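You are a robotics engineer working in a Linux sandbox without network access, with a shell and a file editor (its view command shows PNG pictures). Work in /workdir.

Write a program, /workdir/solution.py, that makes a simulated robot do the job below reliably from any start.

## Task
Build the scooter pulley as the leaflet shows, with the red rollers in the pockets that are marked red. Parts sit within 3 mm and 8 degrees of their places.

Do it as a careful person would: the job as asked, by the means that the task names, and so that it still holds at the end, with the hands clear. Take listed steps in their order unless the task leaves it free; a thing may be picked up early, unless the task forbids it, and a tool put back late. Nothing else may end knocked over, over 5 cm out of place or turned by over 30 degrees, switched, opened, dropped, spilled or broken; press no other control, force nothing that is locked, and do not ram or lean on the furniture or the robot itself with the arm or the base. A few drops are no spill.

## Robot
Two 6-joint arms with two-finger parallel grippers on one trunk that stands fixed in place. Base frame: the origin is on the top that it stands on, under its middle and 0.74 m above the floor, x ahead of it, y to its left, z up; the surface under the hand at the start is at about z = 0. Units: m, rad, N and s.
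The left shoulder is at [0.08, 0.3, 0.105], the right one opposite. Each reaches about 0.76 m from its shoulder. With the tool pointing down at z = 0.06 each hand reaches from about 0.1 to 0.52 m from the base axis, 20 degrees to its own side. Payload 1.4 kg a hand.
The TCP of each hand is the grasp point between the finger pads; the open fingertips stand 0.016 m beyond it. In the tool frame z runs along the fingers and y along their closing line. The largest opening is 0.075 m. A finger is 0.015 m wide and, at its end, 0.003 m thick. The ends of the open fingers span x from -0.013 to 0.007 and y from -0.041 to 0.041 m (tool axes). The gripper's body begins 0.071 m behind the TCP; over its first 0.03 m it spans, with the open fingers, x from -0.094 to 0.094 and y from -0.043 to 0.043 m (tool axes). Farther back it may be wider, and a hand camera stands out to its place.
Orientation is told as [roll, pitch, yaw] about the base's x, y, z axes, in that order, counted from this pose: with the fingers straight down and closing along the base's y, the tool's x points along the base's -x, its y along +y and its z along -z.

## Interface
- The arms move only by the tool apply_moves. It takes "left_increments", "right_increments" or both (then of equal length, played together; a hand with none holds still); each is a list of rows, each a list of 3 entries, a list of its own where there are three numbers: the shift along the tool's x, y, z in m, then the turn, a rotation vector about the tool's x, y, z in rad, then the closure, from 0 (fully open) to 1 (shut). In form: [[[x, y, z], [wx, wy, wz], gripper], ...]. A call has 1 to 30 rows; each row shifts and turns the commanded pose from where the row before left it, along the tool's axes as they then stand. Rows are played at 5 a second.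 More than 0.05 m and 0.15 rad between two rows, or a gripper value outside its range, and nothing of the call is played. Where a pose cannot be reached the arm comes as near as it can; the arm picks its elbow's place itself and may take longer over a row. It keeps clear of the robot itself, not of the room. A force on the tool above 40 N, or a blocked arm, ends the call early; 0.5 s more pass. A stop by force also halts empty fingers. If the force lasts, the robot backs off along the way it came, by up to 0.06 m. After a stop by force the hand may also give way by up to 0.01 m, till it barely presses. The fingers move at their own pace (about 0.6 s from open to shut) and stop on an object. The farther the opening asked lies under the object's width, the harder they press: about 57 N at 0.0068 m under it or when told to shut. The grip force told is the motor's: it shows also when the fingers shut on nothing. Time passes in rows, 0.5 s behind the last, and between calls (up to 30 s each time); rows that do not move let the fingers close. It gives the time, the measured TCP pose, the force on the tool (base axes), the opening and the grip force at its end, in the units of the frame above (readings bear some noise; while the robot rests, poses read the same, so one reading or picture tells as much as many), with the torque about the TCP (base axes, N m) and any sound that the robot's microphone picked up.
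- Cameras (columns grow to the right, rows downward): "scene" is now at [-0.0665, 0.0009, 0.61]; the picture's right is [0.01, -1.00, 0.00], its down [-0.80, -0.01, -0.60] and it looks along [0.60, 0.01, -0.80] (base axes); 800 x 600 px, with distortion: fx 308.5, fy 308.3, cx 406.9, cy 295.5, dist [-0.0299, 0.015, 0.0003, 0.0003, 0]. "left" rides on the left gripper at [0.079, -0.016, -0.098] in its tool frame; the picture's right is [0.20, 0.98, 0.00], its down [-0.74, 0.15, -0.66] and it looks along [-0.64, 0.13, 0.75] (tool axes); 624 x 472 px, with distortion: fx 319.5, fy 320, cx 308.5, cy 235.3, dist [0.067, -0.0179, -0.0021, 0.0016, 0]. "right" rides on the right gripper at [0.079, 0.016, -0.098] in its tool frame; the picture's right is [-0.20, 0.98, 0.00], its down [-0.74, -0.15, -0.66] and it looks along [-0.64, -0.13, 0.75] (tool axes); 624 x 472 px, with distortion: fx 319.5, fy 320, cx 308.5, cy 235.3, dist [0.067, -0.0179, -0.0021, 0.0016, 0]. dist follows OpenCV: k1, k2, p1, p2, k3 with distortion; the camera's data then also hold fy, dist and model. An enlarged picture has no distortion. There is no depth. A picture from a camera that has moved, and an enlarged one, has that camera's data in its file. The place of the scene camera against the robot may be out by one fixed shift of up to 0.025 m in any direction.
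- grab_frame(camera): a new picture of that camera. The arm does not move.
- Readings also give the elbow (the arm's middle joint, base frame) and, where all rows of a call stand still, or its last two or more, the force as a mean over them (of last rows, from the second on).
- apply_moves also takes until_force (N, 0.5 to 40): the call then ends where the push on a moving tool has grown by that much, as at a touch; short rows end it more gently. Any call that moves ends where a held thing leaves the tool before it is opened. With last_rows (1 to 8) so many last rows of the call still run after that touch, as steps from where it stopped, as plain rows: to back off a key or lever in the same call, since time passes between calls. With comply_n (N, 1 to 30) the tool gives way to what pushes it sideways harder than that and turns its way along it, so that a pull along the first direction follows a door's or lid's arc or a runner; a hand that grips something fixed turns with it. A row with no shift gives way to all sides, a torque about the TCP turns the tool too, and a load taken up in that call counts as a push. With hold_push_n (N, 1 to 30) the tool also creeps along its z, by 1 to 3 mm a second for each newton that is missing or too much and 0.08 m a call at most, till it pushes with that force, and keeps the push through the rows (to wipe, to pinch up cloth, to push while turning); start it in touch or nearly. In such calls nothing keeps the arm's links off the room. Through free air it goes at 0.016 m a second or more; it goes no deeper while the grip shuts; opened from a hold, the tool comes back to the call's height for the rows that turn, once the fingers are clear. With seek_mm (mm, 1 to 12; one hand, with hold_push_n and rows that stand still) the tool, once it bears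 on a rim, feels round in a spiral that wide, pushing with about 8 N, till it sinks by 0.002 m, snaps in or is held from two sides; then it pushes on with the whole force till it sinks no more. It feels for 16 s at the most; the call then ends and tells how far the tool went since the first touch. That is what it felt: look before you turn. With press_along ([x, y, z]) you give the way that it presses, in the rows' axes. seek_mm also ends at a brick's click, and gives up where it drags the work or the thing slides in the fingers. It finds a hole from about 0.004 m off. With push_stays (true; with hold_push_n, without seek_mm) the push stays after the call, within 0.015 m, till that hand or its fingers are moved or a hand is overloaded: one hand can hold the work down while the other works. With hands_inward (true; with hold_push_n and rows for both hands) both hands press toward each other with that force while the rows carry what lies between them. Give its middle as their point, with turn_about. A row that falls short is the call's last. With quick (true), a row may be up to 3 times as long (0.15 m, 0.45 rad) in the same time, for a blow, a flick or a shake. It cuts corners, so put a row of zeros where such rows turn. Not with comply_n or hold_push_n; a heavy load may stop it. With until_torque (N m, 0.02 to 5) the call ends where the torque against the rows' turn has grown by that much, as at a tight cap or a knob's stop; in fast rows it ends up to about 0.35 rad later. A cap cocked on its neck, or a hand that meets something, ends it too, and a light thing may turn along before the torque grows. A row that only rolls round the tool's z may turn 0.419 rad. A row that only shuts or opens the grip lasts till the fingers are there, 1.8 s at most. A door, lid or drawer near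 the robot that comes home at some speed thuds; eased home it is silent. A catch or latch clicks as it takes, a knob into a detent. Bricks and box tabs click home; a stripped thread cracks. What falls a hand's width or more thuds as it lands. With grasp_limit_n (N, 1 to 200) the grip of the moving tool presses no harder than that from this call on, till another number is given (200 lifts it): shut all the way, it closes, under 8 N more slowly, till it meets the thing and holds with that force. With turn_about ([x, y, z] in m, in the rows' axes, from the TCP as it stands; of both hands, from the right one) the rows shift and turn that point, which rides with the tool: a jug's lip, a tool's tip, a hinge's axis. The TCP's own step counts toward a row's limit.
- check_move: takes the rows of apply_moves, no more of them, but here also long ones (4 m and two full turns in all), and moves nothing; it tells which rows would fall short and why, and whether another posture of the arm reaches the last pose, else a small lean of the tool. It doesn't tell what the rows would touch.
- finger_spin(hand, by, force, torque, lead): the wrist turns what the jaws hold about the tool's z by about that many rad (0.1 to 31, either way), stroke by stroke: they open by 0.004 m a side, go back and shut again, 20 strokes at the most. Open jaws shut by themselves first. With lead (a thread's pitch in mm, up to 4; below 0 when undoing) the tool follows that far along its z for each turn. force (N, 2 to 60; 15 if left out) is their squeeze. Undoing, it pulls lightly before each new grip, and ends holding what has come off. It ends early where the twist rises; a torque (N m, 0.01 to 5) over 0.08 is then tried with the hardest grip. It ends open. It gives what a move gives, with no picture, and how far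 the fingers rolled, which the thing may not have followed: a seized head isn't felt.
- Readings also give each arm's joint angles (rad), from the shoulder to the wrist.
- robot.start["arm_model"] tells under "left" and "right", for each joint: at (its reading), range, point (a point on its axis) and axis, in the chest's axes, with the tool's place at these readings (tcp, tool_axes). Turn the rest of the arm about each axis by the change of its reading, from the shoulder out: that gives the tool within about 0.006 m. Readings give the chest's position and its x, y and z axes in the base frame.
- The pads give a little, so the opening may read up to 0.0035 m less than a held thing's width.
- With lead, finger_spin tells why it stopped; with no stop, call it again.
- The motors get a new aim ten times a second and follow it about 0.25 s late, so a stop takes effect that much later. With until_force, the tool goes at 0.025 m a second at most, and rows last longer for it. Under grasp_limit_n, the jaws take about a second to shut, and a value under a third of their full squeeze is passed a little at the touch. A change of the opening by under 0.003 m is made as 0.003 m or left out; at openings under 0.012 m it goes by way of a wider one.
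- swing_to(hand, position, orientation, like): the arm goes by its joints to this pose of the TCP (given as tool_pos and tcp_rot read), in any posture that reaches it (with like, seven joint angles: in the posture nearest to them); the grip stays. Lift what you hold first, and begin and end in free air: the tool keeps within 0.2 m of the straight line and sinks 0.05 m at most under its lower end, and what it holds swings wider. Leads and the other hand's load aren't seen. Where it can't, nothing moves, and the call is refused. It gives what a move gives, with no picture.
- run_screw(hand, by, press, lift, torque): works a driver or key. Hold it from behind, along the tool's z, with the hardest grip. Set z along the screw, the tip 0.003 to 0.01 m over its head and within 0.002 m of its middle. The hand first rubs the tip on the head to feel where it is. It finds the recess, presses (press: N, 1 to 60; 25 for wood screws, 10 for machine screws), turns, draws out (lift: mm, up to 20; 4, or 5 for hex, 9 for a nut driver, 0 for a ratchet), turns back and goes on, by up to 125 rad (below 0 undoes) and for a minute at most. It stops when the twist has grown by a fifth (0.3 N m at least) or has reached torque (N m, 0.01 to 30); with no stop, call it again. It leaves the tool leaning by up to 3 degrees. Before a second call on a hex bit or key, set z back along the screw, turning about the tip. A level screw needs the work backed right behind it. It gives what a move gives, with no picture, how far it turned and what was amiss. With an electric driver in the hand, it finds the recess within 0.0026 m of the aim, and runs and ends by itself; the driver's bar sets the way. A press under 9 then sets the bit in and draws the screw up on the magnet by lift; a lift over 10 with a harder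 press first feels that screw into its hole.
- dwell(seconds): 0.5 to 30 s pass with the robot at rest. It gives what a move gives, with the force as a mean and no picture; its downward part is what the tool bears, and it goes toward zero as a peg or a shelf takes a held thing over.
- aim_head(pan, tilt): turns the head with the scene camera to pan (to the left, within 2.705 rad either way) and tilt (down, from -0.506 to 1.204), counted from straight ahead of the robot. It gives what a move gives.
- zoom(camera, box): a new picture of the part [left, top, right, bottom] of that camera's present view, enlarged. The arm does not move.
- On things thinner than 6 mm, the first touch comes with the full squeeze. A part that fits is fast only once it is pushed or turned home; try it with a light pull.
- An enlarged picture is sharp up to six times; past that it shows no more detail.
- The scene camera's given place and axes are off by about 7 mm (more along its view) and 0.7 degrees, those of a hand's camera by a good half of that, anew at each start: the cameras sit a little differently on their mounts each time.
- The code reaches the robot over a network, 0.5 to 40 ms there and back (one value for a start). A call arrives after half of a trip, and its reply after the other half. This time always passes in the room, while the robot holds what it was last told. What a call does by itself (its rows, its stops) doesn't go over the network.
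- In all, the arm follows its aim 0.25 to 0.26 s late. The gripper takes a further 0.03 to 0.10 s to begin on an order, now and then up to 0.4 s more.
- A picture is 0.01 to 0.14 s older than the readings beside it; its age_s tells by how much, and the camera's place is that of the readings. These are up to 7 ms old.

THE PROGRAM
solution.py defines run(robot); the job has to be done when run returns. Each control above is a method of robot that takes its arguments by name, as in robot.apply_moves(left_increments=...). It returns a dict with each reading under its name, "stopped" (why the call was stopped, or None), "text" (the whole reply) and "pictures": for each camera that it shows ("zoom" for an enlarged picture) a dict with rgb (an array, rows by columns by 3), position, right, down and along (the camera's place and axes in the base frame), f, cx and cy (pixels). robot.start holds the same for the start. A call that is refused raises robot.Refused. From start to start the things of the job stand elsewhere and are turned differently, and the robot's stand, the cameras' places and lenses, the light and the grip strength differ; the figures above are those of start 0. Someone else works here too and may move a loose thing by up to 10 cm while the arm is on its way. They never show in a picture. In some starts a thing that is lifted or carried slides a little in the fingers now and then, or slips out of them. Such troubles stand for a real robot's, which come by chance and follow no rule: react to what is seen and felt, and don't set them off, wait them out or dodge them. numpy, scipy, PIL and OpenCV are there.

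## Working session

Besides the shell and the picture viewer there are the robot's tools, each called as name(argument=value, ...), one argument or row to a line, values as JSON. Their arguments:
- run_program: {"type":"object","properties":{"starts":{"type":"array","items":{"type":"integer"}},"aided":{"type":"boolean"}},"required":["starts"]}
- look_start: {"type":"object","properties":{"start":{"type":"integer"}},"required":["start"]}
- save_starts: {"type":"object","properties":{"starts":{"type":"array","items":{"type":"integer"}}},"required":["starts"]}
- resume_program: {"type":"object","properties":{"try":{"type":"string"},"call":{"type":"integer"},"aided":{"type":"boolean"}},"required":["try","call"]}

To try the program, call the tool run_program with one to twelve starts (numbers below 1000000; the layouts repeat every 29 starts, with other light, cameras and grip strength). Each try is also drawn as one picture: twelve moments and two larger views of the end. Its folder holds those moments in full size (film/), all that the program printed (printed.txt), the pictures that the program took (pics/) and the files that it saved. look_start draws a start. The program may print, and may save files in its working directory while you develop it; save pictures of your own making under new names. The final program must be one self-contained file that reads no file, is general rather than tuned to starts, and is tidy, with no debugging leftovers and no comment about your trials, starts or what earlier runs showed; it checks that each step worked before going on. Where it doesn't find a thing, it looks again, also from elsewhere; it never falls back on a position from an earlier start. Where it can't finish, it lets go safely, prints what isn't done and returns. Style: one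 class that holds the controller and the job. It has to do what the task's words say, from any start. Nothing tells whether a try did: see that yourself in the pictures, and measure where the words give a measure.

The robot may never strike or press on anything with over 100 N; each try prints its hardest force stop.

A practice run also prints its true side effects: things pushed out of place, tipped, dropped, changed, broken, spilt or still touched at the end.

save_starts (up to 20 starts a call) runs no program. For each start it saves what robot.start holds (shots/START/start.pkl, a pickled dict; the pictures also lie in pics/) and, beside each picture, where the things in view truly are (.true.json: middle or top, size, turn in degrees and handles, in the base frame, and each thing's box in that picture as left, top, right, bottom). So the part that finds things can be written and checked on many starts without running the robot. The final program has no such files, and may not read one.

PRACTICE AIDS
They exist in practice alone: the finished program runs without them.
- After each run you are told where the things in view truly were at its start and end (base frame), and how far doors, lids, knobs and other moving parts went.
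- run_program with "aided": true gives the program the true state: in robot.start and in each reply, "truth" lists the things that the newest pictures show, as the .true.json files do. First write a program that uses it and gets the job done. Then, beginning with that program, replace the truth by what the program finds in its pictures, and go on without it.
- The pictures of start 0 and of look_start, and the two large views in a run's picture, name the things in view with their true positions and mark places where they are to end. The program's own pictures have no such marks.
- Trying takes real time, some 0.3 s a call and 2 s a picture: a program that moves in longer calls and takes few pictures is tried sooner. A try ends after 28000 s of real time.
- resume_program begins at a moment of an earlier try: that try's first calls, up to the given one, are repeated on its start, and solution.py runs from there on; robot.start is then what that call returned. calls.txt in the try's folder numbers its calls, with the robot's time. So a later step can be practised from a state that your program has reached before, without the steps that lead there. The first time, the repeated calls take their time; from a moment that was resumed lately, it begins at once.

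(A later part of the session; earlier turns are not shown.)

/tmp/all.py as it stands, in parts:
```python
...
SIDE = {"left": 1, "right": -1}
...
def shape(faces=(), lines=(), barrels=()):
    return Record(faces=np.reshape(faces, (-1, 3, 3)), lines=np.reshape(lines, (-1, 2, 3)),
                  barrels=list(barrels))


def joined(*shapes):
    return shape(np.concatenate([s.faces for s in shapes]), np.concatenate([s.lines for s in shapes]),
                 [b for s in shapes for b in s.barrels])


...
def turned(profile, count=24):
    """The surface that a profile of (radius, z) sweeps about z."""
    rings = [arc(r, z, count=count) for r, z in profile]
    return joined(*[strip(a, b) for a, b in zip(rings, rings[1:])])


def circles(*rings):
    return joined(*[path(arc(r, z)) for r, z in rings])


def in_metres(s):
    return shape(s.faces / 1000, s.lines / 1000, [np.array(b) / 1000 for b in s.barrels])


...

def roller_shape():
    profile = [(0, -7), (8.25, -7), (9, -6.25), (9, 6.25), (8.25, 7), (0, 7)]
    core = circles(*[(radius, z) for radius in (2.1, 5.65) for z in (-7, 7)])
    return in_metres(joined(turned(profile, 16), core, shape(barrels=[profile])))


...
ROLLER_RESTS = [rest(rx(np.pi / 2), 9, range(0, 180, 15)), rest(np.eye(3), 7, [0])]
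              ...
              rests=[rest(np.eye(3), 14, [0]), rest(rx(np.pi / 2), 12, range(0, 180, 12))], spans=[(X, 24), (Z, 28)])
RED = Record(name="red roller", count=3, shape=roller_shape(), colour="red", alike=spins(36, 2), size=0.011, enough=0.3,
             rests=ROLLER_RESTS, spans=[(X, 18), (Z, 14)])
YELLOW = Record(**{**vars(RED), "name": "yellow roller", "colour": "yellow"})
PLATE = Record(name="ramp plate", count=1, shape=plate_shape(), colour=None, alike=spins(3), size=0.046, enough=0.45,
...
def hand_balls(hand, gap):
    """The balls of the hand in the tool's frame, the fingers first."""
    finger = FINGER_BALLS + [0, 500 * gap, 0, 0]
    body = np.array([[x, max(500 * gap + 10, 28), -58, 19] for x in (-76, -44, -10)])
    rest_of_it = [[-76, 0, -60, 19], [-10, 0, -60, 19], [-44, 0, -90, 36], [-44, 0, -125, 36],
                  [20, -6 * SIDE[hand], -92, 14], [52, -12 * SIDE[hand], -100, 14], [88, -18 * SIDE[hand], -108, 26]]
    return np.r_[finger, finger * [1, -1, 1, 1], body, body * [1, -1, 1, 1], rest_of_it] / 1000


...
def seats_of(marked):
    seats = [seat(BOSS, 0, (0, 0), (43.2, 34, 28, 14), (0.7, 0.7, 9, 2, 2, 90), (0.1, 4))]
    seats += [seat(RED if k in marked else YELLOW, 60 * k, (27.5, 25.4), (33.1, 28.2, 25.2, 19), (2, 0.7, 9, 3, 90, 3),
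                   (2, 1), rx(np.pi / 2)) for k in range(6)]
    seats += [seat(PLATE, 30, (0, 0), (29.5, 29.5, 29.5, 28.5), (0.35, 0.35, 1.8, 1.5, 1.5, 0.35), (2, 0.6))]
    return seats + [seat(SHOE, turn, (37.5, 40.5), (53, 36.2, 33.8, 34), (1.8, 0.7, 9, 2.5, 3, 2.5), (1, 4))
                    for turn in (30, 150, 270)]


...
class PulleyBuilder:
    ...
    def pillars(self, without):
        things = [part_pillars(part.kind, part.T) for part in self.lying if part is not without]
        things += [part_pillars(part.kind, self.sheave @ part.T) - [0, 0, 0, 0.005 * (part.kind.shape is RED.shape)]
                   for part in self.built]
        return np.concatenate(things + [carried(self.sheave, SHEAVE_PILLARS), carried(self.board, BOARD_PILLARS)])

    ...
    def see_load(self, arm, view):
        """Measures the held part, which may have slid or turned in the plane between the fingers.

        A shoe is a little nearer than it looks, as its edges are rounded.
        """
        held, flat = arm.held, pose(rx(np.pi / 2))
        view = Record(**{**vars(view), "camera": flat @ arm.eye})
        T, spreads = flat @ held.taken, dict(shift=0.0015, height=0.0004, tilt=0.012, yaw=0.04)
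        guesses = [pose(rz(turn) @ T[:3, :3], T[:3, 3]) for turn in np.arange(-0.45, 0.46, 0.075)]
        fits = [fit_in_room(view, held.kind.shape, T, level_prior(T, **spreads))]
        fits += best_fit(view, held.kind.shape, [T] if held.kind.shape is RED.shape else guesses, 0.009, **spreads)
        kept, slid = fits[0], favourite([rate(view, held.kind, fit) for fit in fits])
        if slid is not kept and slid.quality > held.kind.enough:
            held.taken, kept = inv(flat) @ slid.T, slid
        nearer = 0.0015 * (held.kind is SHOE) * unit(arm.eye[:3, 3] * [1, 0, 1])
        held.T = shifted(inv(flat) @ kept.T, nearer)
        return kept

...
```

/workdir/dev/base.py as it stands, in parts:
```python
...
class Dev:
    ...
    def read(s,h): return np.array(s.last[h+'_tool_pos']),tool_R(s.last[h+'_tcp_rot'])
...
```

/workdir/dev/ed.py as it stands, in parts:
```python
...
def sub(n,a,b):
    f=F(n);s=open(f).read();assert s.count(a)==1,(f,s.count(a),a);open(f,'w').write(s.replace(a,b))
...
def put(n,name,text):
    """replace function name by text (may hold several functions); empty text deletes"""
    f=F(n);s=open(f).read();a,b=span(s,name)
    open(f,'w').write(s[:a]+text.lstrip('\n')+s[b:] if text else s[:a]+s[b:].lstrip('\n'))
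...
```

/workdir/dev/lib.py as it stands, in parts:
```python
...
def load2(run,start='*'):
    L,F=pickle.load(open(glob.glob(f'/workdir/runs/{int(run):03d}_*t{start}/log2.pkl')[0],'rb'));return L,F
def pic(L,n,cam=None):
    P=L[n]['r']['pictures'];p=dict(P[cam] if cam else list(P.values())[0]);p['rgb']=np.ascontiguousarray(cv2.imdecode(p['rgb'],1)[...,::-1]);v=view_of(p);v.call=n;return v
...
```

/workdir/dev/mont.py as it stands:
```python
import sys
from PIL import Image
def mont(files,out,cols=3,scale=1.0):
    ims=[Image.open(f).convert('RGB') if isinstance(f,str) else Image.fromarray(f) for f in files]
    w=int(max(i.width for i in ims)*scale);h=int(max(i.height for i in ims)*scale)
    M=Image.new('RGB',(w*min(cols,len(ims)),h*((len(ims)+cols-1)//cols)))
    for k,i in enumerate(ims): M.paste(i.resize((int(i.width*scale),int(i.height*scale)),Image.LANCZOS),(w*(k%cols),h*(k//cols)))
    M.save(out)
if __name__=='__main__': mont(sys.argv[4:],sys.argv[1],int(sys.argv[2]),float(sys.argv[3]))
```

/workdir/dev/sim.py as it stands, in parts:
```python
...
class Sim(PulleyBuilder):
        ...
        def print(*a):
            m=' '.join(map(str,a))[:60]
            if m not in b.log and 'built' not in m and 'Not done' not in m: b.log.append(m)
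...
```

```bash
cd /workdir; cat dev/e_far.py; cat dev/tap.py; cat dev/ed.py; cat dev/mk.sh
```

```text
# experiment: only the far relays, with extra pictures
def snap(b,arm,tag):
    b.hand_look(arm,ball_round(apply(b.tool(arm),FINGERTIP),0.03 if D.plan.purpose!='scoop' else 0.06));n=len(LOG)-1
    b.scene_look(ball_round(apply(b.tool(arm),FINGERTIP),0.1))
    tr=[(t['name'][:3],t['centre'],t.get('yaw'),t.get('tilt')) for t in LOG[-1]['r'].get('truth',[]) if t['name']==D.plan.part.kind.name]
    say('  snap',n,tag,'gap',b.gap(arm)*1e3,'tip',r1(apply(b.tool(arm),FINGERTIP)*1e3),b.state[arm.name+'_contact_force'],tr)
_grip=PulleyBuilder.grip
def grip(b,arm,gap):
    snap(b,arm,'before');_grip(b,arm,gap);snap(b,arm,'after')
PulleyBuilder.grip=grip
@after('plan')
def _(b,p,arms,parts):
    D.plan=p;T=p.part.T@p.grasp;a,room=angles_for(p.arm,T)
    say('plan',p.purpose,p.arm.name,p.cost,'part',r1(p.part.T[:3,3]*1e3),'tip',r1(apply(T,FINGERTIP)*1e3),'slope',np.degrees(np.arcsin(T[2,1])),'ang',r1(np.degrees(a)),'room',room)
@after('carry')
def _(b,r,arm,goal): snap(b,arm,'carried')
@after('let_go')
def _(b,r,arm): snap(b,arm,'left')
def job(robot):
    b=PulleyBuilder(robot);b.find_work();b.survey();b.outset=b.overview()
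    for arm in b.arms: b.engage(arm)
    for kind in (YELLOW,YELLOW,YELLOW,YELLOW,YELLOW,PLATE,PLATE):
        try:
            parts=[p for p in b.lying if p.kind is kind and p.T[0,3]>.6]
            if not parts: continue
            arm=b.plan(b.arms,parts).arm;b.engage(arm);b.pick(b.plan([arm],parts));b.set_down(arm)
        except b.setbacks as e:
            print('Setback',e);b.recover()
    b.withdraw();b.survey()
def run(robot): tapped(robot,job)
# ---- development tap
import pickle, time, traceback
np.set_printoptions(precision=2,suppress=True,linewidth=200)
LOG=[];FITS=[]
class Tap:
    def __init__(s,robot):
        s._r=robot;s.start=robot.start;s.Refused=robot.Refused;s.n=0;s._keep('start',{},robot.start)
    def _keep(s,name,kw,r):
        rr={k:v for k,v in r.items() if k!='pictures'};rr['pictures']={}
        for k,p in r['pictures'].items():
            p['call']=s.n
            rr['pictures'][k]={**p,'rgb':cv2.imencode('.jpg',p['rgb'][...,::-1],[cv2.IMWRITE_JPEG_QUALITY,95,cv2.IMWRITE_JPEG_SAMPLING_FACTOR,cv2.IMWRITE_JPEG_SAMPLING_FACTOR_444])[1]}
        LOG.append(dict(name=name,kw=kw,r=rr))
    def __getattr__(s,name):
        def f(**kw):
            s.n+=1
            try: r=getattr(s._r,name)(**kw)
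            except s.Refused as e: print(f'[{s.n}] REFUSED',name,str(e)[:200]);LOG.append(dict(name=name,kw=kw,r=None));raise
            s._keep(name,kw,r)
            odd=[l for l in r['text'].split('\n') if not l.startswith(('clock','left_','right_','chest','head pan','left joints allow','right joints allow'))]
            if name not in('zoom','grab_frame') and (odd or r['stopped']): say('ROBOT',name,odd)
            return r
        return f
_view_of=view_of
def view_of(p):
    v=_view_of(p);v.call=p.get('call');return v
TRACE=[];_print=print
def say(*a): TRACE.append(f'[{len(LOG)-1}] '+' '.join(str(round(float(x),2) if isinstance(x,(float,np.floating)) else x) for x in a))
def print(*a): say(*a);_print(TRACE[-1][-900:] if 'Traceback' in TRACE[-1] else TRACE[-1][:110])
def note(tag,view,name,seen,**more): FITS.append(dict(tag=tag,call=view.call,name=name,seen=seen,camera=view.camera,screens=view.screens.astype(np.float32)[:40 if tag=='rate' else None],**more))
def tapped(robot,job):
    try: job(Tap(robot))
    except Exception: print(traceback.format_exc())
    finally: open('trace.txt','w').write('\n'.join(TRACE)+'\n');pickle.dump((LOG,FITS),open('log2.pkl','wb'))
_rate=rate
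def rate(view,kind,fit):
    f=_rate(view,kind,fit)
    if view.size[0]<700 and f.length: note('rate',view,kind.name,f.seen,q=f.quality,share=f.share)
    return f
MM=np.array([1e3]*3+[57.3]*3)

def after(name):
    def deco(g):
        f=getattr(PulleyBuilder,name)
        def w(self,*a,**k):
            r=f(self,*a,**k);g(self,r,*a,**k);return r
        setattr(PulleyBuilder,name,w)
    return deco
D=Record(place=None,target=None,q=0,sq=0)
def r1(x): return str((np.asarray(x)).round(1).tolist()).replace(' ','')
def pl(b):
    p=b.plate();return '' if not p else 'plate '+r1(off_seat(p.seat,p.seat.home,p.T)*MM)+' notch '+r1(notch_offset(p.T,D.place)*1e3)
@after('see_sheave')
def _(b,f,view,*a): note('see',view,'sheave',f.seen,q=f.share,share=f.share);D.sq=f.share;D.view=view
@after('see_load')
def _(b,f,arm,view): note('load',view,arm.held.kind.name,f.seen,q=f.quality);D.q=f.quality
@after('pick')
def _(b,r,plan): D.t0=plan.arm.held.T;say('== picked',plan.part.kind.name,plan.arm.name,'' if plan.arm.held.fits else 'RELAY','cost',plan.cost,'gap',b.gap(plan.arm)*1e3,'at',r1(D.t0[:3,3]*1e3),'t',b.state['clock'])
@after('choose_seat')
def _(b,r,arm): D.place,D.target=r
@after('look_in_hand')
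def _(b,r,arm):
    T=arm.held.T;say('  miss',r1(off_seat(D.place,D.target,b.carried_pose(arm))*MM),'q',D.sq,D.q,'held',r1(np.r_[(T-D.t0)[:3,3],rotvec(T[:3,:3]@D.t0[:3,:3].T)]*MM),'SLID'*(arm.held.taken is not D.t0),pl(b))
@after('lower')
def _(b,r,arm,place,target): say('  lower',r,r1(off_seat(place,target,b.carried_pose(arm))*MM),b.state[arm.name+'_contact_force'])
@after('inspect')
def _(b,T,arm,place,*a):
    qs=[f['q'] for f in FITS if f['tag']=='rate' and f['call']==D.view.call]
    note('seat',D.view,place.kind.name,inv(D.view.camera)@b.sheave@T,q=max(qs));say('  seat',seated(place,T),r1(off_seat(place,place.home,T)*MM),D.sq,np.round(qs,2),pl(b))
@after('survey')
def _(b,r): say('survey',' '.join(f'{p.kind.name[:3]}{getattr(p,"quality",0):.2f}' for p in b.lying))
def run(robot): tapped(robot,lambda r:PulleyBuilder(r).build())

@after('skim')
def _(b,w,arm,*a):
    if w is None: say('  noskim')
def where(b,p): return f'{p.kind.name[:3]}{getattr(p,"quality",0):.2f}'+r1((inv(b.sheave)@p.T)[:3,3]*1e3)+f'/{np.degrees(np.arccos(np.clip(p.T[2,2],-1,1))):.0f}'
@after('search')
def _(b,r,kind): say('search',*[where(b,p) for p in b.at_hand(kind)])
@after('sight')
def _(b,r,arm,part): say('sight',where(b,part))
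import glob
def F(n): return glob.glob(f'/workdir/src/{n}_*.py')[0] if isinstance(n,int) else n
def sub(n,a,b):
    f=F(n);s=open(f).read();assert s.count(a)==1,(f,s.count(a),a);open(f,'w').write(s.replace(a,b))
def span(s,name):
    import re
    m=re.search(r'^( *)def '+name+r'\(',s,re.M);ind=len(m.group(1));a=m.start()
    e=re.search(r'\n\n+(?= {0,%d}\S)'%ind,s[a:]);return a,(a+e.start()+1 if e else len(s))
def put(n,name,text):
    """replace function name by text (may hold several functions); empty text deletes"""
    f=F(n);s=open(f).read();a,b=span(s,name)
    open(f,'w').write(s[:a]+text.lstrip('\n')+s[b:] if text else s[:a]+s[b:].lstrip('\n'))
def show(*names):
    s=''.join(open(f).read() for f in sorted(glob.glob('/workdir/src/*.py')))
    for name in names: a,b=span(s,name);print(s[a:b])
if __name__=='__main__':
    import sys;show(*sys.argv[1:])
#!/bin/sh
cd /workdir; cat src/*.py dev/tap.py "$@" > solution.py; python -m py_compile solution.py
python dev/lint.py
```

```bash
cd /workdir; cat dev/lib.py dev/replay.py dev/t_survey.py dev/zooms.py dev/sim.py; ls runs runs/026* | head -60; df -h /workdir | tail -1
```

```text
import numpy as np, cv2, pickle, json, sys, glob, os
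from types import SimpleNamespace as Record
from scipy.spatial.transform import Rotation
from PIL import Image
np.set_printoptions(precision=4,suppress=True,linewidth=200)
PIXEL_MIDDLE=0.5; EDGE_NOISE=2.0
open('/tmp/all.py','w').write(''.join(open(_f).read() for _f in sorted(glob.glob('/workdir/src/*.py'))));exec(compile(open('/tmp/all.py').read(),'/tmp/all.py','exec'))
exec(open('/workdir/dev/mont.py').read().split("if __name__")[0])
def draw(view,s,T,img=None,col=(0,255,0),screens=None,step=0.0004,up=1):
    img=cv2.resize(view.rgb,None,fx=up,fy=up,interpolation=cv2.INTER_CUBIC) if img is None else img
    p,a=seen_outline(view,s,T,screens,step)
    for u,v in (project(view,apply(T,p))+.5)*up-.5: img[int(round(v)),int(round(u))]=col
    return img
def shape_fit(build,par,free,views,poses,spreads=(0.0015,0.001,0.0006,0.0004,0.00025,0.00018),screens=None,prior=None,sd=1.0,step=0.0006,group=None,extra=None):
    """joint fit of shape parameters (mm) and poses"""
    par=dict(par);poses=list(poses);n=len(free);p0=dict(par);T0=list(poses)
    group=group or list(range(len(views)));extra=extra or [{}]*len(views)
    prior=loose(0.02,0.2) if prior is None else prior
    for spread in spreads:
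      for rep in range(2):
        data=[]
        for i,v in enumerate(views):
            T=poses[group[i]]
            if i==0 or extra[i]!=extra[i-1]: s=build(**par,**extra[i]); ds=[build(**{**par,k:par[k]+1e-3},**extra[i]) for k in free]
            sigma=max(spread*v.f[0]/T[2,3],0.7);blur=1.0 if sigma<2.2 else 1.6 if sigma<5 else 3.0
            eye=inv(T)[:3,3]
            def alll(s):
                return np.concatenate([s.lines] + [line for profile in s.barrels for line in silhouette(profile, eye)])
            L=alll(s);ln=np.linalg.norm(L[:,1]-L[:,0],axis=1);ends=np.cumsum(ln);at=np.arange(step/2,ends[-1],step);j=np.searchsorted(ends,at);t=((ends[j]-at)/ln[j])[:,None]
            P=lambda L:L[j,1]*(1-t)+L[j,0]*t
            pts=P(L);al=unit(L[j,1]-L[j,0]);there=apply(T,pts)
            k=inside(v,project(v,there),4)&(np.linalg.norm(np.cross(unit(there),al@T[:3,:3].T),axis=1)>0.25)
            k[k]=~hidden(there[k],apply(T,s.faces))
            if screens is not None and screens[i] is not None: k[k]=~hidden(there[k],screens[i])
            px,nm=pixels_and_normals(v,T,pts[k],al[k]);a,w=edge_peaks(v,blur,px,nm,3.5*sigma)
            J=np.zeros((k.sum(),n+6*len(poses)))
            for m,d in enumerate(ds): J[:,m]=((project(v,apply(T,P(alll(d))[k]))-px)*nm).sum(1)/1e-3
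            for m,d in enumerate(1e-5*np.eye(6)): J[:,n+6*group[i]+m]=((project(v,apply(nudge(T,d),pts[k]))-px)*nm).sum(1)/1e-5
            data.append((J,a,w,np.full(len(J),sigma)))
        J,a,w0,sg=[np.concatenate(x) for x in zip(*data)]
        import scipy.linalg as sl
        PR=sl.block_diag(np.eye(n)/sd**2,*[prior]*len(poses));off=np.concatenate([[par[k]-p0[k] for k in free]]+[between(A,B) for A,B in zip(T0,poses)])
        d=np.zeros(J.shape[1])
        for _ in range(8):
            gap=a-(J@d)[:,None];w=w0*np.exp(-.5*(gap/sg[:,None])**2);tot=w.sum(1);tr=tot/(tot+.25);pull=(w*gap).sum(1)/(tot+1e-9)
            H=(J.T*(tr/sg**2/4))@J+PR;d+=np.linalg.solve(H,J.T@(tr*pull/sg**2/4)-PR@(off+d))
        for m,k in enumerate(free): par[k]+=d[m]
        poses=[nudge(T,d[n+6*i:n+6*i+6]) for i,T in enumerate(poses)]
    sdv=np.sqrt(np.diag(np.linalg.inv(H)))[:n]
    print(', '.join(f'{k}={par[k]:.2f}({e:.2f})' for k,e in zip(free,sdv)),'share',tr.mean().round(3),'rms px',np.sqrt((tr*pull**2).sum()/tr.sum()).round(2))
    return par,poses
def blobs_red(view):
    x=view.rgb.astype(float);m=((x[...,0]>1.9*x[...,1])&(x[...,0]>1.9*x[...,2])&(x[...,0]>80)).astype(np.uint8)
    n,l,st,c=cv2.connectedComponentsWithStats(m);return [c[i] for i in range(1,n) if st[i,4]>30]
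def load(run):
    L=pickle.load(open(glob.glob(f'/workdir/runs/{run}*/log.pkl')[0],'rb'))
    for e in L:
        for k,p in e['r']['pictures'].items():
            if p['rgb'].ndim<3: p['rgb']=cv2.imdecode(p['rgb'],1)
            e['view']=view_of(p)
    return L

import inspect
def defaults(f): return {k:float(v.default) for k,v in inspect.signature(f).parameters.items() if k!='gap'}

def shot(s):
    st=pickle.load(open(f'/workdir/shots/{s}/start.pkl','rb'));return st,json.load(open(f'/workdir/shots/{s}/pics/000_scene.true.json'))['things']
def load2(run,start='*'):
    L,F=pickle.load(open(glob.glob(f'/workdir/runs/{int(run):03d}_*t{start}/log2.pkl')[0],'rb'));return L,F
def pic(L,n,cam=None):
    P=L[n]['r']['pictures'];p=dict(P[cam] if cam else list(P.values())[0]);p['rgb']=np.ascontiguousarray(cv2.imdecode(p['rgb'],1)[...,::-1]);v=view_of(p);v.call=n;return v
SHAPES={k.name:k.shape for k in KINDS};SHAPES['sheave']=sheave_shape((0,2,4));KIND={k.name:k for k in KINDS}
def fview(L,f):
    v=pic(L,f['call']);v.camera=f['camera'];v.screens=f['screens'].astype(float);return v
def crop(L,f,size=240,pad=1.5,lines=True):
    v=fview(L,f);s=SHAPES[f['name']];px=project(v,apply(f['seen'],s.faces.reshape(-1,3)));c=(px.min(0)+px.max(0))/2;h=np.ptp(px,axis=0).max()/2*pad;k=size/2/h
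    im=cv2.warpAffine(v.rgb,np.array([[k,0,size/2-k*c[0]],[0,k,size/2-k*c[1]]]),(size,size),flags=cv2.INTER_CUBIC)
    p,a=seen_outline(v,s,f['seen'],v.screens,f['seen'][2,3]/v.f[0]/k*3)
    for u,w in np.round((project(v,apply(f['seen'],p))-c)*k+size/2).astype(int):
        if lines and 0<=u<size and 0<=w<size: im[w,u]=(0,255,0)
    cv2.putText(im,f"{f['call']} {f['tag']} {f.get('q',0):.2f}",(2,12),0,.42,(255,255,255));return im
MM=np.array([1e3]*3+[57.3]*3)
exec(open('/workdir/dev/lib.py').read())
class Replay:
    class Refused(Exception): pass
    def __init__(s,L): s.L=L;s.n=0;s.start=s.at(0)
    def at(s,n):
        r=dict(s.L[n]['r']);r['pictures']={k:{**p,'rgb':np.ascontiguousarray(cv2.imdecode(p['rgb'],1)[...,::-1])} for k,p in r['pictures'].items()};return r
    def __getattr__(s,name):
        def f(**kw):
            s.n+=1;assert s.L[s.n]['name']==name,(s.n,name,s.L[s.n]['name'])
            if s.L[s.n]['r'] is None: raise s.Refused()
            return s.at(s.n)
        return f
# replays first surveys: t_survey.py run:start ...
exec(open('/workdir/dev/lib.py').read())
import time
class Rep:
    class Refused(Exception): pass
    def __init__(s,L):
        s.L=L;s.start=dict(L[0]['r'],pictures={k:s.dec(p) for k,p in L[0]['r']['pictures'].items()});s.z=[e for e in L if e['name']=='zoom' and e['kw']['camera']=='scene']
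    def dec(s,p): return dict(p,rgb=np.ascontiguousarray(cv2.imdecode(p['rgb'],1)[...,::-1]))
    def zoom(s,camera,box):
        e=min(s.z[:8],key=lambda e:np.abs(np.subtract(e['kw']['box'],box)).sum()//8);s.last=e;return dict(pictures={'zoom':s.dec(e['r']['pictures']['zoom'])})
for a in sys.argv[1:]:
    L,F=load2(*a.split(':'));r=Rep(L);b=PulleyBuilder(r);b.park_both=lambda:0;t=time.time();b.find_sheave();b.survey()
    print(a,f'{time.time()-t:.0f}s',' '.join(f"{p.kind.name[:3]}{p.quality:.2f}"+(f"/{np.degrees(wrap(np.arctan2(p.T[1,2],p.T[0,2])-yaw_of(b.board),np.pi)):.0f}" if 'roller' in p.kind.name else '') for p in b.lying))
# zooms.py run start n n n ... : montage of pictures with the best rated fit drawn
exec(open('/workdir/dev/lib.py').read())
L,F=load2(*sys.argv[1:3]);ims=[]
ns=list(map(int,sys.argv[3:]))
if not ns: print([(n,e['kw']['camera'][0]) for n,e in enumerate(L) if e['name']=='zoom'].__repr__().replace(' ','').replace("'",''));sys.exit()
for n in ns:
    v=pic(L,n);im=v.rgb.copy();fs=[f for f in F if f['call']==n and f['tag']=='rate']
    if fs:
        f=max(fs,key=lambda f:f['q']);p,a=seen_outline(v,SHAPES[f['name']],f['seen'],None,.001)
        for u,w in np.round(project(v,apply(f['seen'],p))).astype(int): cv2.circle(im,(u,w),1,(0,255,0),-1)
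    im=cv2.resize(im,(468,354),interpolation=cv2.INTER_AREA);cv2.putText(im,f"{n} {f['q']:.2f}" if fs else str(n),(4,16),0,.55,(255,255,255),2);ims.append(im)
mont(ims,'/tmp/m.png',3)
# kinematic stand-in: tests planning only.  sim.py <mode> <repeats> [starts]
exec(open('/workdir/dev/lib.py').read())
import time
class Fake:
    class Refused(Exception): pass
    def __init__(s,st): s.start=st;s.s=dict(st);s.C={h:told_pose(st,h) for h in SIDE};s.s['text']='';s.s['stopped']=None;s.b=None;s.worst=1
    def put(s,h,T):
        q,room=inverse(h,T)
        if room<-.02 or (q<LOWEST).any() or (q>HIGHEST).any(): s.s['text']='out of reach';s.C[h]=forward(h,told_angles(s.s,h));return False
        s.C[h]=T;s.s[h+'_joint angles']=as_told(q,h);return True
    def apply_moves(s,**kw):
        (k,rows),=kw.items();h=k.split('_')[0];s.s=dict(s.s,text='');arm=s.b.arms[h=='right'];Q=[]
        for a,w,c in rows:
            assert np.linalg.norm(a)<.05 and np.linalg.norm(w)<.15,(a,w)
            if not s.put(h,nudge(s.C[h],np.r_[a,w])): break
            Q.append(told_angles(s.s,h))
        s.s[h+'_finger_gap']=s.b.w-.001 if c==1 else .075*(1-c)
        if Q:
            c=s.b.clearance(arm,np.array(Q),s.s[h+'_finger_gap'],s.b.part);s.worst=min(s.worst,c.min())
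            if c.min()<-.003: import traceback;s.b.log.append(f"HIT{c.min()*1e3:.0f}@{c.argmin()}/{len(c)}{h[0]}:"+'>'.join(f.name for f in traceback.extract_stack()[-6:-2]))
        return s.s
    def swing_to(s,hand,position,orientation,like): s.put(hand,pose(Rotation.from_euler('xyz',orientation).as_matrix()@TOOL[:3,:3],position));return s.s
class Sim(PulleyBuilder):
    part=None;w=0
    def setup(b,things,rng,mode):
        g=lambda n:[pose(rz(np.radians(t['yaw'])),t['centre']) for t in things if n in t['name']]
        b.board=levelled(g('board')[0],BOARD_TOP)@pose(rz(0));b.sheave=b.board@pose(None,[0,-.02,0]);b.leaflet=levelled((g('leaflet')+[b.board@pose(None,[0,.255,0])])[0],0)
        b.sheave=b.sheave@pose(rz(np.radians(SY)))
        b.open_seats=seats_of((0,2,4));B=b.board
        b.lying=[Record(kind=k,T=B@pose(ry(np.pi/2),[s*x,-.085,.009])) for k,s in((RED,1),(YELLOW,-1)) for x in(.125,.18,.235)]
        b.lying+=[Record(kind=PLATE,T=B@pose(rz(np.radians(SY+30)),[-.235,.035,.007]))]+[Record(kind=BOSS,T=levelled(T,.029)) for T in g('boss')]+[Record(kind=SHOE,T=levelled(T,.0225)) for T in g('shoe')]
        for k in KINDS:
            while b.missing(k)>0: b.lying.append(Record(kind=k,T=B@pose(None,[rng.uniform(0,.3),.08,k.rests[0].height])))
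        for p in b.lying:
            if mode and (p.kind is not PLATE or mode==1):
                for _ in range(100):
                    way=p.kind.rests[0] if mode==1 else rng.choice(p.kind.rests);a=rng.uniform(0,7)
                    T=pose(rz(rng.uniform(0,7))@way.R,np.r_[p.T[:2,3]+rng.uniform(.03,.1)*np.array([np.cos(a),np.sin(a)]),BOARD_TOP+way.height*(p.kind is not PLATE)]);P=b.pillars(p)
                    if on_board(B,T[:3,3],-p.kind.size) and (np.linalg.norm(P[:,:2]-T[:2,3],axis=1)-P[:,3]).min()>p.kind.size+.01: p.T=T;break
        for a in b.arms: a.lag=np.full(6,1e-4)
        b.log=[]
    def find_sheave(b): return True
    def survey(b): b.park_both()
    def sight(b,*a): pass
    def look_in_hand(b,*a): pass
    def see_load(b,*a): pass
    def hand_look(b,*a): pass
    def review(b,*a): pass
    def overview(b): pass
    def inspect(b,arm,place,lost=False): return place.home
    def calibrate(b,arm):
        b.set_gap(arm,.075);n=0
        for q in b.stations(arm,apply(b.sheave,.02*UP),0)[:1]: b.travel(arm,q);n+=1
        arm.calibrated=True;b.log.append(f'cal{n}')
    def let_go(b,arm):
        b.part=b.lying[-1] if b.lying else None;super().let_go(arm)
    def skim(b,arm,*a):
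        w=super().skim(arm,*a)
        b.log+=['X']*(w is None and b.log[-1]!='X');return w
    def pick(b,plan):
        b.part=plan.part;b.w=plan.width;b.log.append(f"{plan.part.kind.name[:2]}{'R' if plan.arm.name=='right' else ''}{ {'fit':'','relay':'*','free':'#','stretch':'>','scoop':'_'}[plan.purpose]}{plan.cost:.1f}");super().pick(plan)
SY=float(os.environ.get('SY',0))
if __name__=='__main__':
  mode=int(sys.argv[1]);_p=print
  for s in map(int,sys.argv[3:] or range(20)):
    for rep in range(int(sys.argv[2])):
        st,things=shot(s);r=Fake(st);b=Sim(r);r.b=b;b.setup(things,np.random.default_rng(rep+100*s),mode);t=time.time()
        def print(*a):
            m=' '.join(map(str,a))[:60]
            if m not in b.log and 'built' not in m and 'Not done' not in m: b.log.append(m)
        b.build();_p(s,f'{time.time()-t:.0f}s clr{r.worst*1e3:.0f}',*b.log,flush=True)
runs:
002_start0
003_start0
004_start0
005_start0
006_start0
007_start0
008_start0
008_start18
008_start9
009_start0
010_start0
011_start0
012_start0
013_start0
014_start0
014_start2
014_start3
015_start0
015_start2
015_start3
016_start2
017_start0
017_start2
017_start3
018_start16
018_start3
018_start4
018_start5
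018_start6
018_start9
019_start10
019_start11
019_start12
019_start13
019_start14
019_start15
019_start17
019_start18
019_start5
019_start6
019_start7
019_start8
020_start0
020_start16
020_start19
020_start2
020_start4
020_start7
021_start0
021_start2
021_start4
021_start7
022_start11
022_start13
022_start15
022_start16
022_start19
022_start2
023_start13
/dev/vda        252G  5.3G   76G   7% /
```

```bash
cd /workdir; for d in runs/026*; do echo $d; find $d -name trace.txt | while read f; do echo $f; cut -c1-260 $f; done; done
```

```text
runs/026_start1
runs/026_start1/trace.txt
[10] survey ram0.72 red0.82 red0.76 red0.74 yel0.37 yel0.37 gui0.71 gui0.53 bos0.67
[57] plan relay right 5.76 part [611.9,-13.5,25.4] tip [613.9,-13.5,23.2] slope 0.0 ang [33.0,63.4,-55.6,-48.9,-18.6,-21.1] room 0.16
[57] plan relay right 5.76 part [611.9,-13.5,25.4] tip [613.9,-13.5,23.2] slope 0.0 ang [33.0,63.4,-55.6,-48.9,-18.6,-21.1] room 0.16
[61] Setback the yellow roller is no longer where it was seen
[66] survey ram0.72 red0.82 red0.78 red0.75 yel0.38 gui0.72 gui0.71 gui0.54 bos0.67
[66] plan stretch right 3.58 part [666.0,-15.0,25.8] tip [668.7,-15.3,26.8] slope 12.1 ang [28.3,67.7,-59.8,-58.8,-11.5,-24.6] room 0.09
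[66] plan stretch right 3.58 part [666.0,-15.0,25.8] tip [668.7,-15.3,26.8] slope 12.1 ang [28.3,67.7,-59.8,-58.8,-11.5,-24.6] room 0.09
[70] sight yel0.38[161.1,-147.5,7.3]/90
[70] plan stretch right 8.46 part [703.6,-15.5,22.3] tip [705.6,-18.8,27.1] slope 28.75 ang [25.6,69.6,-58.2,-68.7,-10.7,-41.6] room 0.12
[74] sight yel0.38[150.6,-130.9,14.0]/90
[74] plan stretch right 4.2 part [683.9,-15.8,29.0] tip [686.5,-17.0,31.9] slope 18.77 ang [27.1,65.7,-53.6,-67.7,-11.3,-30.2] room 0.2
[78] sight yel0.38[150.3,-128.2,12.8]/90
[78] plan stretch right 3.7 part [681.5,-14.6,27.8] tip [684.1,-15.7,30.5] slope 18.02 ang [27.3,67.9,-58.6,-63.3,-11.2,-30.2] room 0.11
[83]   snap 82 before gap 25.2 tip [685.9,-14.4,32.0] [0.1, -0.1, 2.1] [('yel', [0.551, 0.004, 0.024], -127.0, 90), ('yel', [0.688, 0.002, 0.024], -91.0, 90), ('yel', [0.743, 0.001, 0.024], -91.0, 90)]
[86]   snap 85 after gap 16.4 tip [686.3,-16.2,31.5] [1.3, -0.5, 0.0] [('yel', [0.551, 0.004, 0.024], -127.0, 90), ('yel', [0.687, 0.001, 0.025], 94.0, 89), ('yel', [0.743, 0.001, 0.024], -91.0, 90)]
[86] == picked yellow roller right RELAY cost 3.58 gap 16.4 at [1.5,-0.0,14.4] t 168.2
[86]   noskim
[91]   snap 90 carried gap 16.4 tip [413.0,-56.8,34.9] [-0.4, 0.0, -0.9] [('yel', [0.551, 0.004, 0.024], -127.0, 90), ('yel', [0.424, -0.037, 0.031], 56.0, 88), ('yel', [0.743, 0.001, 0.024], -91.0, 90)]
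[96]   snap 95 before gap 16.4 tip [416.2,-52.4,27.9] [-0.6, 0.8, 1.2] [('yel', [0.551, 0.004, 0.024], -127.0, 90), ('yel', [0.427, -0.034, 0.024], 45.0, 89), ('yel', [0.743, 0.001, 0.024], -91.0, 90)]
[99]   snap 98 after gap 28.4 tip [417.0,-52.5,28.6] [-0.1, -0.8, 2.4] [('yel', [0.551, 0.004, 0.024], -127.0, 90), ('yel', [0.427, -0.033, 0.024], 40.0, 90), ('yel', [0.743, 0.001, 0.024], -91.0, 90)]
[102]   snap 101 left gap 28.4 tip [417.5,-53.4,56.9] [-0.3, -0.3, -0.8] [('yel', [0.551, 0.004, 0.024], -127.0, 90), ('yel', [0.427, -0.033, 0.024], 40.0, 90), ('yel', [0.743, 0.001, 0.024], -91.0, 90)]
[102] plan scoop right 3.74 part [727.2,-137.0,21.8] tip [703.2,-136.4,40.1] slope 60.0 ang [16.1,47.7,-7.4,-103.1,-12.7,-94.6] room 0.39
[102] plan scoop right 3.74 part [727.2,-137.0,21.8] tip [703.2,-136.4,40.1] slope 60.0 ang [16.1,47.7,-7.4,-103.1,-12.7,-94.6] room 0.39
[106] sight ram0.72[67.3,-234.8,8.4]/0
[106] plan scoop right 2.4 part [728.9,-141.1,23.4] tip [705.0,-140.3,41.7] slope 60.0 ang [15.8,47.7,-7.8,-102.7,-12.8,-94.7] room 0.39
[110]   snap 109 before gap 50.4 tip [704.8,-137.6,42.0] [2.7, 0.3, 0.0] [('ram', [0.742, -0.119, 0.03], 178.0, 1)]
[113]   snap 112 after gap 2.7 tip [707.8,-136.9,55.3] [0.8, 0.0, -0.3] [('ram', [0.75, -0.119, 0.043], 176.0, 28)]
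[113] == picked ramp plate right RELAY cost 3.74 gap 2.7 at [-8.4,-0.0,49.5] t 198.9
[118]   snap 117 carried gap 2.7 tip [302.3,-120.7,58.9] [0.2, 0.5, -0.9] [('ram', [0.309, -0.08, 0.046], -68.0, 32)]
[123]   snap 122 before gap 2.7 tip [300.4,-118.8,56.8] [-0.9, 0.1, -0.8] [('ram', [0.307, -0.077, 0.044], -69.0, 30)]
[126]   snap 125 after gap 49.7 tip [300.4,-116.6,61.8] [-0.1, 0.1, 2.1] [('ram', [0.309, -0.08, 0.036], -69.0, 18)]
[130]   snap 129 left gap 49.8 tip [305.9,-131.7,90.2] [0.2, 0.0, -0.5] [('ram', [0.311, -0.084, 0.023], -69.0, 0)]
[135] survey gui0.71 ram0.76 red0.78 red0.77 red0.74 gui0.72 gui0.64 bos0.64
runs/026_start27
runs/026_start27/trace.txt
[8] survey ram0.76 red0.84 red0.84 red0.82 yel0.85 yel0.83 yel0.82 gui0.73 gui0.59 gui0.58 bos0.68
[56] plan stretch left 6.43 part [660.6,46.7,21.4] tip [663.3,46.4,22.4] slope -8.35 ang [-25.7,68.6,-60.9,-53.3,6.8,17.5] room 0.08
[58] plan stretch left 6.43 part [660.6,46.7,21.4] tip [663.3,46.4,22.4] slope -8.35 ang [-25.7,68.6,-60.9,-53.3,6.8,17.5] room 0.08
[63] sight yel0.83[119.1,-78.4,10.4]/90
[63] plan stretch left 3.41 part [658.7,45.4,25.4] tip [661.4,45.2,26.8] slope -13.49 ang [-24.4,64.0,-51.7,-59.5,1.7,19.4] room 0.24
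[67]   snap 66 before gap 24.7 tip [662.2,46.4,26.7] [5.2, -1.8, 0.7] [('yel', [0.659, 0.019, 0.024], -91.0, 90), ('yel', [0.714, 0.018, 0.024], -90.0, 90), ('yel', [0.769, 0.018, 0.024], -90.0, 90)]
[70]   snap 69 after gap 16.3 tip [665.9,43.2,31.2] [1.5, -0.8, 1.0] [('yel', [0.661, 0.018, 0.028], -90.0, 91), ('yel', [0.714, 0.018, 0.024], -90.0, 90), ('yel', [0.769, 0.018, 0.024], -90.0, 90)]
[70] == picked yellow roller left RELAY cost 6.43 gap 16.3 at [4.4,0.0,13.8] t 141.0
[74]   snap 73 carried gap 16.3 tip [454.2,-0.7,38.5] [-1.4, 0.1, 0.0] [('yel', [0.454, -0.018, 0.037], -179.0, 89), ('yel', [0.714, 0.018, 0.024], -90.0, 90), ('yel', [0.769, 0.018, 0.024], -90.0, 90)]
[79]   snap 78 before gap 16.3 tip [455.7,-1.4,25.4] [0.7, 0.4, 0.2] [('yel', [0.456, -0.019, 0.024], -174.0, 89), ('yel', [0.714, 0.018, 0.024], -90.0, 90), ('yel', [0.769, 0.018, 0.024], -90.0, 90)]
[82]   snap 81 after gap 28.3 tip [455.3,-1.8,25.4] [-0.3, 0.6, 0.2] [('yel', [0.46, -0.017, 0.024], -161.0, 90), ('yel', [0.714, 0.018, 0.024], -90.0, 90), ('yel', [0.769, 0.018, 0.024], -90.0, 90)]
[85]   snap 84 left gap 28.3 tip [454.8,-1.6,53.2] [-1.8, 0.6, -1.7] [('yel', [0.461, -0.017, 0.024], -160.0, 90), ('yel', [0.714, 0.018, 0.024], -90.0, 90), ('yel', [0.769, 0.018, 0.024], -90.0, 90)]
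[85] plan stretch left 14.28 part [716.3,47.1,21.1] tip [719.8,53.2,28.5] slope -41.67 ang [-16.7,74.2,-59.4,-74.9,-15.4,40.7] room 0.1
[85] plan stretch left 14.28 part [716.3,47.1,21.1] tip [719.8,53.2,28.5] slope -41.67 ang [-16.7,74.2,-59.4,-74.9,-15.4,40.7] room 0.1
[89] sight yel0.85[149.2,-126.2,11.0]/90
[89] plan stretch left 10.74 part [715.2,48.0,26.0] tip [718.6,54.1,33.3] slope -41.67 ang [-16.7,73.1,-58.3,-74.9,-15.4,40.7] room 0.12
[93]   snap 92 before gap 25.4 tip [719.9,54.4,33.4] [-1.3, -0.1, -0.2] [('yel', [0.461, -0.017, 0.024], -160.0, 90), ('yel', [0.714, 0.018, 0.024], -90.0, 90), ('yel', [0.769, 0.018, 0.024], -90.0, 90)]
[96]   snap 95 after gap 15.4 tip [719.9,54.4,33.4] [0.1, -0.1, 0.4] [('yel', [0.461, -0.017, 0.024], -160.0, 90), ('yel', [0.714, 0.018, 0.024], 30.0, 90), ('yel', [0.769, 0.018, 0.024], -90.0, 90)]
[96] == picked yellow roller left RELAY cost 14.28 gap 15.4 at [5.8,-0.0,18.9] t 170.0
[101]   snap 100 carried gap 15.4 tip [457.8,46.5,40.1] [0.1, 0.4, -0.5] [('yel', [0.461, -0.017, 0.024], -160.0, 90), ('yel', [0.455, 0.028, 0.033], 80.0, 89), ('yel', [0.769, 0.018, 0.024], -90.0, 90)]
[106]   snap 105 before gap 15.1 tip [458.7,45.8,31.7] [1.9, -0.4, 0.2] [('yel', [0.461, -0.017, 0.024], -160.0, 90), ('yel', [0.456, 0.027, 0.024], 12.0, 90), ('yel', [0.769, 0.018, 0.024], -90.0, 90)]
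[109]   snap 108 after gap 27.1 tip [458.5,45.6,32.1] [1.5, 0.5, 2.2] [('yel', [0.461, -0.017, 0.024], -160.0, 90), ('yel', [0.454, 0.026, 0.024], 27.0, 90), ('yel', [0.769, 0.018, 0.024], -90.0, 90)]
[112]   snap 111 left gap 27.1 tip [458.2,45.7,58.5] [-0.4, 0.7, -1.2] [('yel', [0.461, -0.017, 0.024], -160.0, 90), ('yel', [0.454, 0.026, 0.024], 27.0, 90), ('yel', [0.769, 0.018, 0.024], -90.0, 90)]
[112] plan stretch left 19.84 part [771.1,47.5,21.6] tip [767.9,60.5,30.5] slope -56.05 ang [-21.2,77.8,-58.5,-87.7,13.9,67.6] room 0.11
[112] plan stretch left 19.84 part [771.1,47.5,21.6] tip [767.9,60.5,30.5] slope -56.05 ang [-21.2,77.8,-58.5,-87.7,13.9,67.6] room 0.11
[116] sight yel0.82[178.7,-173.4,11.5]/90
[116] plan stretch left 16.22 part [770.7,50.3,26.5] tip [768.6,62.3,35.3] slope -53.61 ang [-21.2,78.2,-60.8,-85.8,14.0,64.7] room 0.08
[121]   snap 120 before gap 25.2 tip [769.1,63.6,36.2] [-4.5, 1.9, 0.6] [('yel', [0.461, -0.017, 0.024], -160.0, 90), ('yel', [0.454, 0.026, 0.024], 27.0, 90), ('yel', [0.769, 0.018, 0.024], 90.0, 90)]
[124]   snap 123 after gap 0.0 tip [770.9,65.1,38.7] [-2.6, 1.4, 1.0] [('yel', [0.461, -0.017, 0.024], -160.0, 90), ('yel', [0.454, 0.026, 0.024], 27.0, 90), ('yel', [0.77, 0.017, 0.025], 137.0, 87)]
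[127]   snap 126 before gap 0.0 tip [771.5,66.5,39.2] [-3.7, 1.4, 0.1] [('yel', [0.461, -0.017, 0.024], -160.0, 90), ('yel', [0.454, 0.026, 0.024], 27.0, 90), ('yel', [0.77, 0.016, 0.025], 114.0, 87)]
[130]   snap 129 after gap 12.0 tip [771.9,66.8,39.7] [-2.0, 1.0, -0.2] [('yel', [0.461, -0.017, 0.024], -160.0, 90), ('yel', [0.454, 0.026, 0.024], 27.0, 90), ('yel', [0.77, 0.018, 0.024], -96.0, 88)]
[133]   snap 132 left gap 12.0 tip [769.4,66.0,58.6] [4.2, -2.6, -0.5] [('yel', [0.461, -0.017, 0.024], -160.0, 90), ('yel', [0.454, 0.026, 0.024], 27.0, 90), ('yel', [0.77, 0.018, 0.024], -89.0, 90)]
[133] Setback the fingers did not get the yellow roller
[139] survey bos0.68 ram0.76 red0.84 red0.84 red0.83 yel0.82 yel0.78 yel0.77 gui0.70 gui0.59 gui0.57
[139] plan stretch left 20.24 part [772.1,47.3,21.5] tip [768.9,60.3,30.3] slope -56.05 ang [-21.2,78.6,-60.1,-86.9,13.9,67.6] room 0.09
[139] plan stretch left 20.24 part [772.1,47.3,21.5] tip [768.9,60.3,30.3] slope -56.05 ang [-21.2,78.6,-60.1,-86.9,13.9,67.6] room 0.09
[144] sight yel0.82[176.9,-174.7,11.6]/90
[144] plan stretch left 16.33 part [771.0,48.2,26.6] tip [767.7,61.2,35.4] slope -56.05 ang [-21.2,77.2,-58.5,-87.2,13.9,67.6] room 0.11
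[149]   snap 148 before gap 25.0 tip [768.9,62.6,34.9] [-1.5, 0.3, 0.2] [('yel', [0.461, -0.017, 0.024], -160.0, 90), ('yel', [0.454, 0.026, 0.024], 27.0, 90), ('yel', [0.77, 0.018, 0.024], -89.0, 90)]
[152]   snap 151 after gap 0.0 tip [770.5,63.9,38.8] [-0.2, 1.0, -0.3] [('yel', [0.461, -0.017, 0.024], -160.0, 90), ('yel', [0.454, 0.026, 0.024], 27.0, 90), ('yel', [0.771, 0.017, 0.025], -161.0, 84)]
[155]   snap 154 before gap 0.0 tip [771.4,65.2,39.0] [1.6, -1.2, -0.9] [('yel', [0.461, -0.017, 0.024], -160.0, 90), ('yel', [0.454, 0.026, 0.024], 27.0, 90), ('yel', [0.771, 0.016, 0.025], 151.0, 85)]
[158]   snap 157 after gap 12.0 tip [771.0,64.1,39.0] [-0.2, 0.8, -0.3] [('yel', [0.461, -0.017, 0.024], -160.0, 90), ('yel', [0.454, 0.026, 0.024], 27.0, 90), ('yel', [0.771, 0.017, 0.024], -108.0, 87)]
[161]   snap 160 left gap 12.0 tip [771.1,65.3,68.1] [4.8, -1.7, -1.1] [('yel', [0.461, -0.017, 0.024], -160.0, 90), ('yel', [0.454, 0.026, 0.024], 27.0, 90), ('yel', [0.77, 0.018, 0.024], -89.0, 90)]
[161] Setback the fingers did not get the yellow roller
[167] survey bos0.68 ram0.76 red0.84 red0.83 red0.80 yel0.82 yel0.77 yel0.77 gui0.73 gui0.59 gui0.59
[167] plan stretch left 19.99 part [772.0,47.3,21.8] tip [768.8,60.3,30.6] slope -56.05 ang [-21.2,78.5,-60.0,-87.0,13.9,67.6] room 0.09
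[167] plan stretch left 19.99 part [772.0,47.3,21.8] tip [768.8,60.3,30.6] slope -56.05 ang [-21.2,78.5,-60.0,-87.0,13.9,67.6] room 0.09
[172] sight yel0.82[180.8,-174.4,11.2]/90
[172] plan stretch left 16.39 part [772.6,51.6,26.2] tip [769.3,64.6,35.1] slope -56.05 ang [-20.9,77.5,-58.9,-87.0,13.9,67.6] room 0.11
[176]   snap 175 before gap 25.0 tip [770.6,64.0,36.1] [4.1, -1.4, 0.2] [('yel', [0.461, -0.017, 0.024], -160.0, 90), ('yel', [0.454, 0.026, 0.024], 27.0, 90), ('yel', [0.77, 0.018, 0.024], -89.0, 90)]
[179]   snap 178 after gap 0.0 tip [771.8,64.3,37.7] [2.7, -0.9, -1.0] [('yel', [0.461, -0.017, 0.024], -160.0, 90), ('yel', [0.454, 0.026, 0.024], 27.0, 90), ('yel', [0.771, 0.018, 0.024], -90.0, 90)]
[182]   snap 181 before gap 0.0 tip [771.9,64.6,37.3] [2.3, -1.7, 0.6] [('yel', [0.461, -0.017, 0.024], -160.0, 90), ('yel', [0.454, 0.026, 0.024], 27.0, 90), ('yel', [0.771, 0.018, 0.024], -90.0, 90)]
[185]   snap 184 after gap 12.0 tip [772.3,66.2,36.4] [-0.9, -0.7, -0.2] [('yel', [0.461, -0.017, 0.024], -160.0, 90), ('yel', [0.454, 0.026, 0.024], 27.0, 90), ('yel', [0.771, 0.018, 0.024], -90.0, 90)]
[188]   snap 187 left gap 12.0 tip [773.8,69.7,63.5] [1.7, -0.2, -0.2] [('yel', [0.461, -0.017, 0.024], -160.0, 90), ('yel', [0.454, 0.026, 0.024], 27.0, 90), ('yel', [0.771, 0.018, 0.024], -90.0, 90)]
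[188] Setback the fingers did not get the yellow roller
[194] survey bos0.68 ram0.76 red0.83 red0.82 red0.81 yel0.80 yel0.77 yel0.76 gui0.71 gui0.63 gui0.57
[194] plan scoop right 4.41 part [766.9,-72.9,22.3] tip [741.3,-75.8,41.4] slope 64.0 ang [14.5,60.8,-27.4,-93.7,-8.5,-94.8] room 0.4
[194] plan scoop right 4.41 part [766.9,-72.9,22.3] tip [741.3,-75.8,41.4] slope 64.0 ang [14.5,60.8,-27.4,-93.7,-8.5,-94.8] room 0.4
[198] sight ram0.76[75.6,-225.8,14.2]/1
[198] plan scoop right 1.33 part [765.4,-65.2,29.2] tip [739.9,-68.3,48.3] slope 64.0 ang [15.2,60.4,-28.2,-92.4,-8.8,-95.0] room 0.4
[204]   snap 203 before gap 49.9 tip [739.2,-68.6,44.6] [3.2, -0.2, -0.2] [('ram', [0.768, -0.102, 0.03], 180.0, 0)]
[207]   snap 206 after gap 2.4 tip [742.3,-67.0,54.9] [3.2, -0.1, 0.6] [('ram', [0.777, -0.101, 0.041], 179.0, 24)]
[207] == picked ramp plate right RELAY cost 4.41 gap 2.4 at [-5.6,-0.0,47.4] t 326.7
[213]   snap 212 carried gap 2.4 tip [292.8,-65.3,50.8] [-1.1, 0.5, -1.2] [('ram', [0.322, -0.069, 0.043], -139.0, 28)]
[218]   snap 217 before gap 2.4 tip [292.6,-62.1,48.6] [-0.3, 0.0, 0.3] [('ram', [0.323, -0.066, 0.042], -140.0, 26)]
[221]   snap 220 after gap 49.4 tip [292.9,-62.3,48.5] [-0.1, -0.3, 0.0] [('ram', [0.32, -0.07, 0.031], -139.0, 11)]
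[225]   snap 224 left gap 49.2 tip [281.3,-76.0,75.3] [0.7, 0.8, -1.1] [('ram', [0.318, -0.072, 0.023], -139.0, 0)]
[230] survey ram0.78 red0.82 red0.81 red0.81 yel0.79 yel0.77 yel0.77 gui0.74 gui0.59 gui0.58 bos0.69
```

```bash
cd /workdir; cp -r src bak/src_026; PYTHONPATH=dev python - <<'E'
from ed import *
sub(50,"[88, -18 * SIDE[hand], -108, 26]","[84, -18 * SIDE[hand], -111, 20]")
put(25,'roller_shape','''
def roller_shape(bore):
    profile = [(0, -7), (8.25, -7), (9, -6.25), (9, 6.25), (8.25, 7), (0, 7)]
    core = circles(*[(radius, z) for radius in (bore, 5.65) for z in (-7, 7)])
    return in_metres(joined(turned(profile, 16), core, shape(barrels=[profile])))
''')
sub(25,'shape=roller_shape(),','shape=roller_shape(2.1),')
sub(25,'"colour": "yellow"}','"shape": roller_shape(4.3), "colour": "yellow"}')
sub(60,'part.kind.shape is RED.shape','part.kind.rests is ROLLER_RESTS')
sub(70,'held.kind.shape is RED.shape','held.kind.rests is ROLLER_RESTS')
sub(55,'(33.1, 28.2, 25.2, 19)','(33.1, 29.3, 25.2, 19)')
E
cat > /tmp/a.py <<'E'
exec(open('/workdir/dev/lib.py').read())
ims=[]
L,F=load2(26,1)
print([(n,e['kw']['camera'][0]) for n,e in enumerate(L) if e['name']=='zoom'][:24])
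for n in (8,9,10,61,70,74):
    v=pic(L,n);ims.append(cv2.resize(v.rgb,(520,390),interpolation=cv2.INTER_AREA))
mont(ims,'/tmp/m.png',3)
E
python /tmp/a.py
```

```text
[(1, 's'), (2, 's'), (3, 's'), (8, 's'), (9, 's'), (10, 's'), (15, 'l'), (19, 'l'), (23, 'l'), (27, 'l'), (31, 'l'), (37, 'r'), (41, 'r'), (45, 'r'), (49, 'r'), (53, 'r'), (57, 'r'), (61, 'r'), (64, 's'), (65, 's'), (66, 's'), (70, 'r'), (74, 'r'), (78, 'r')]
```

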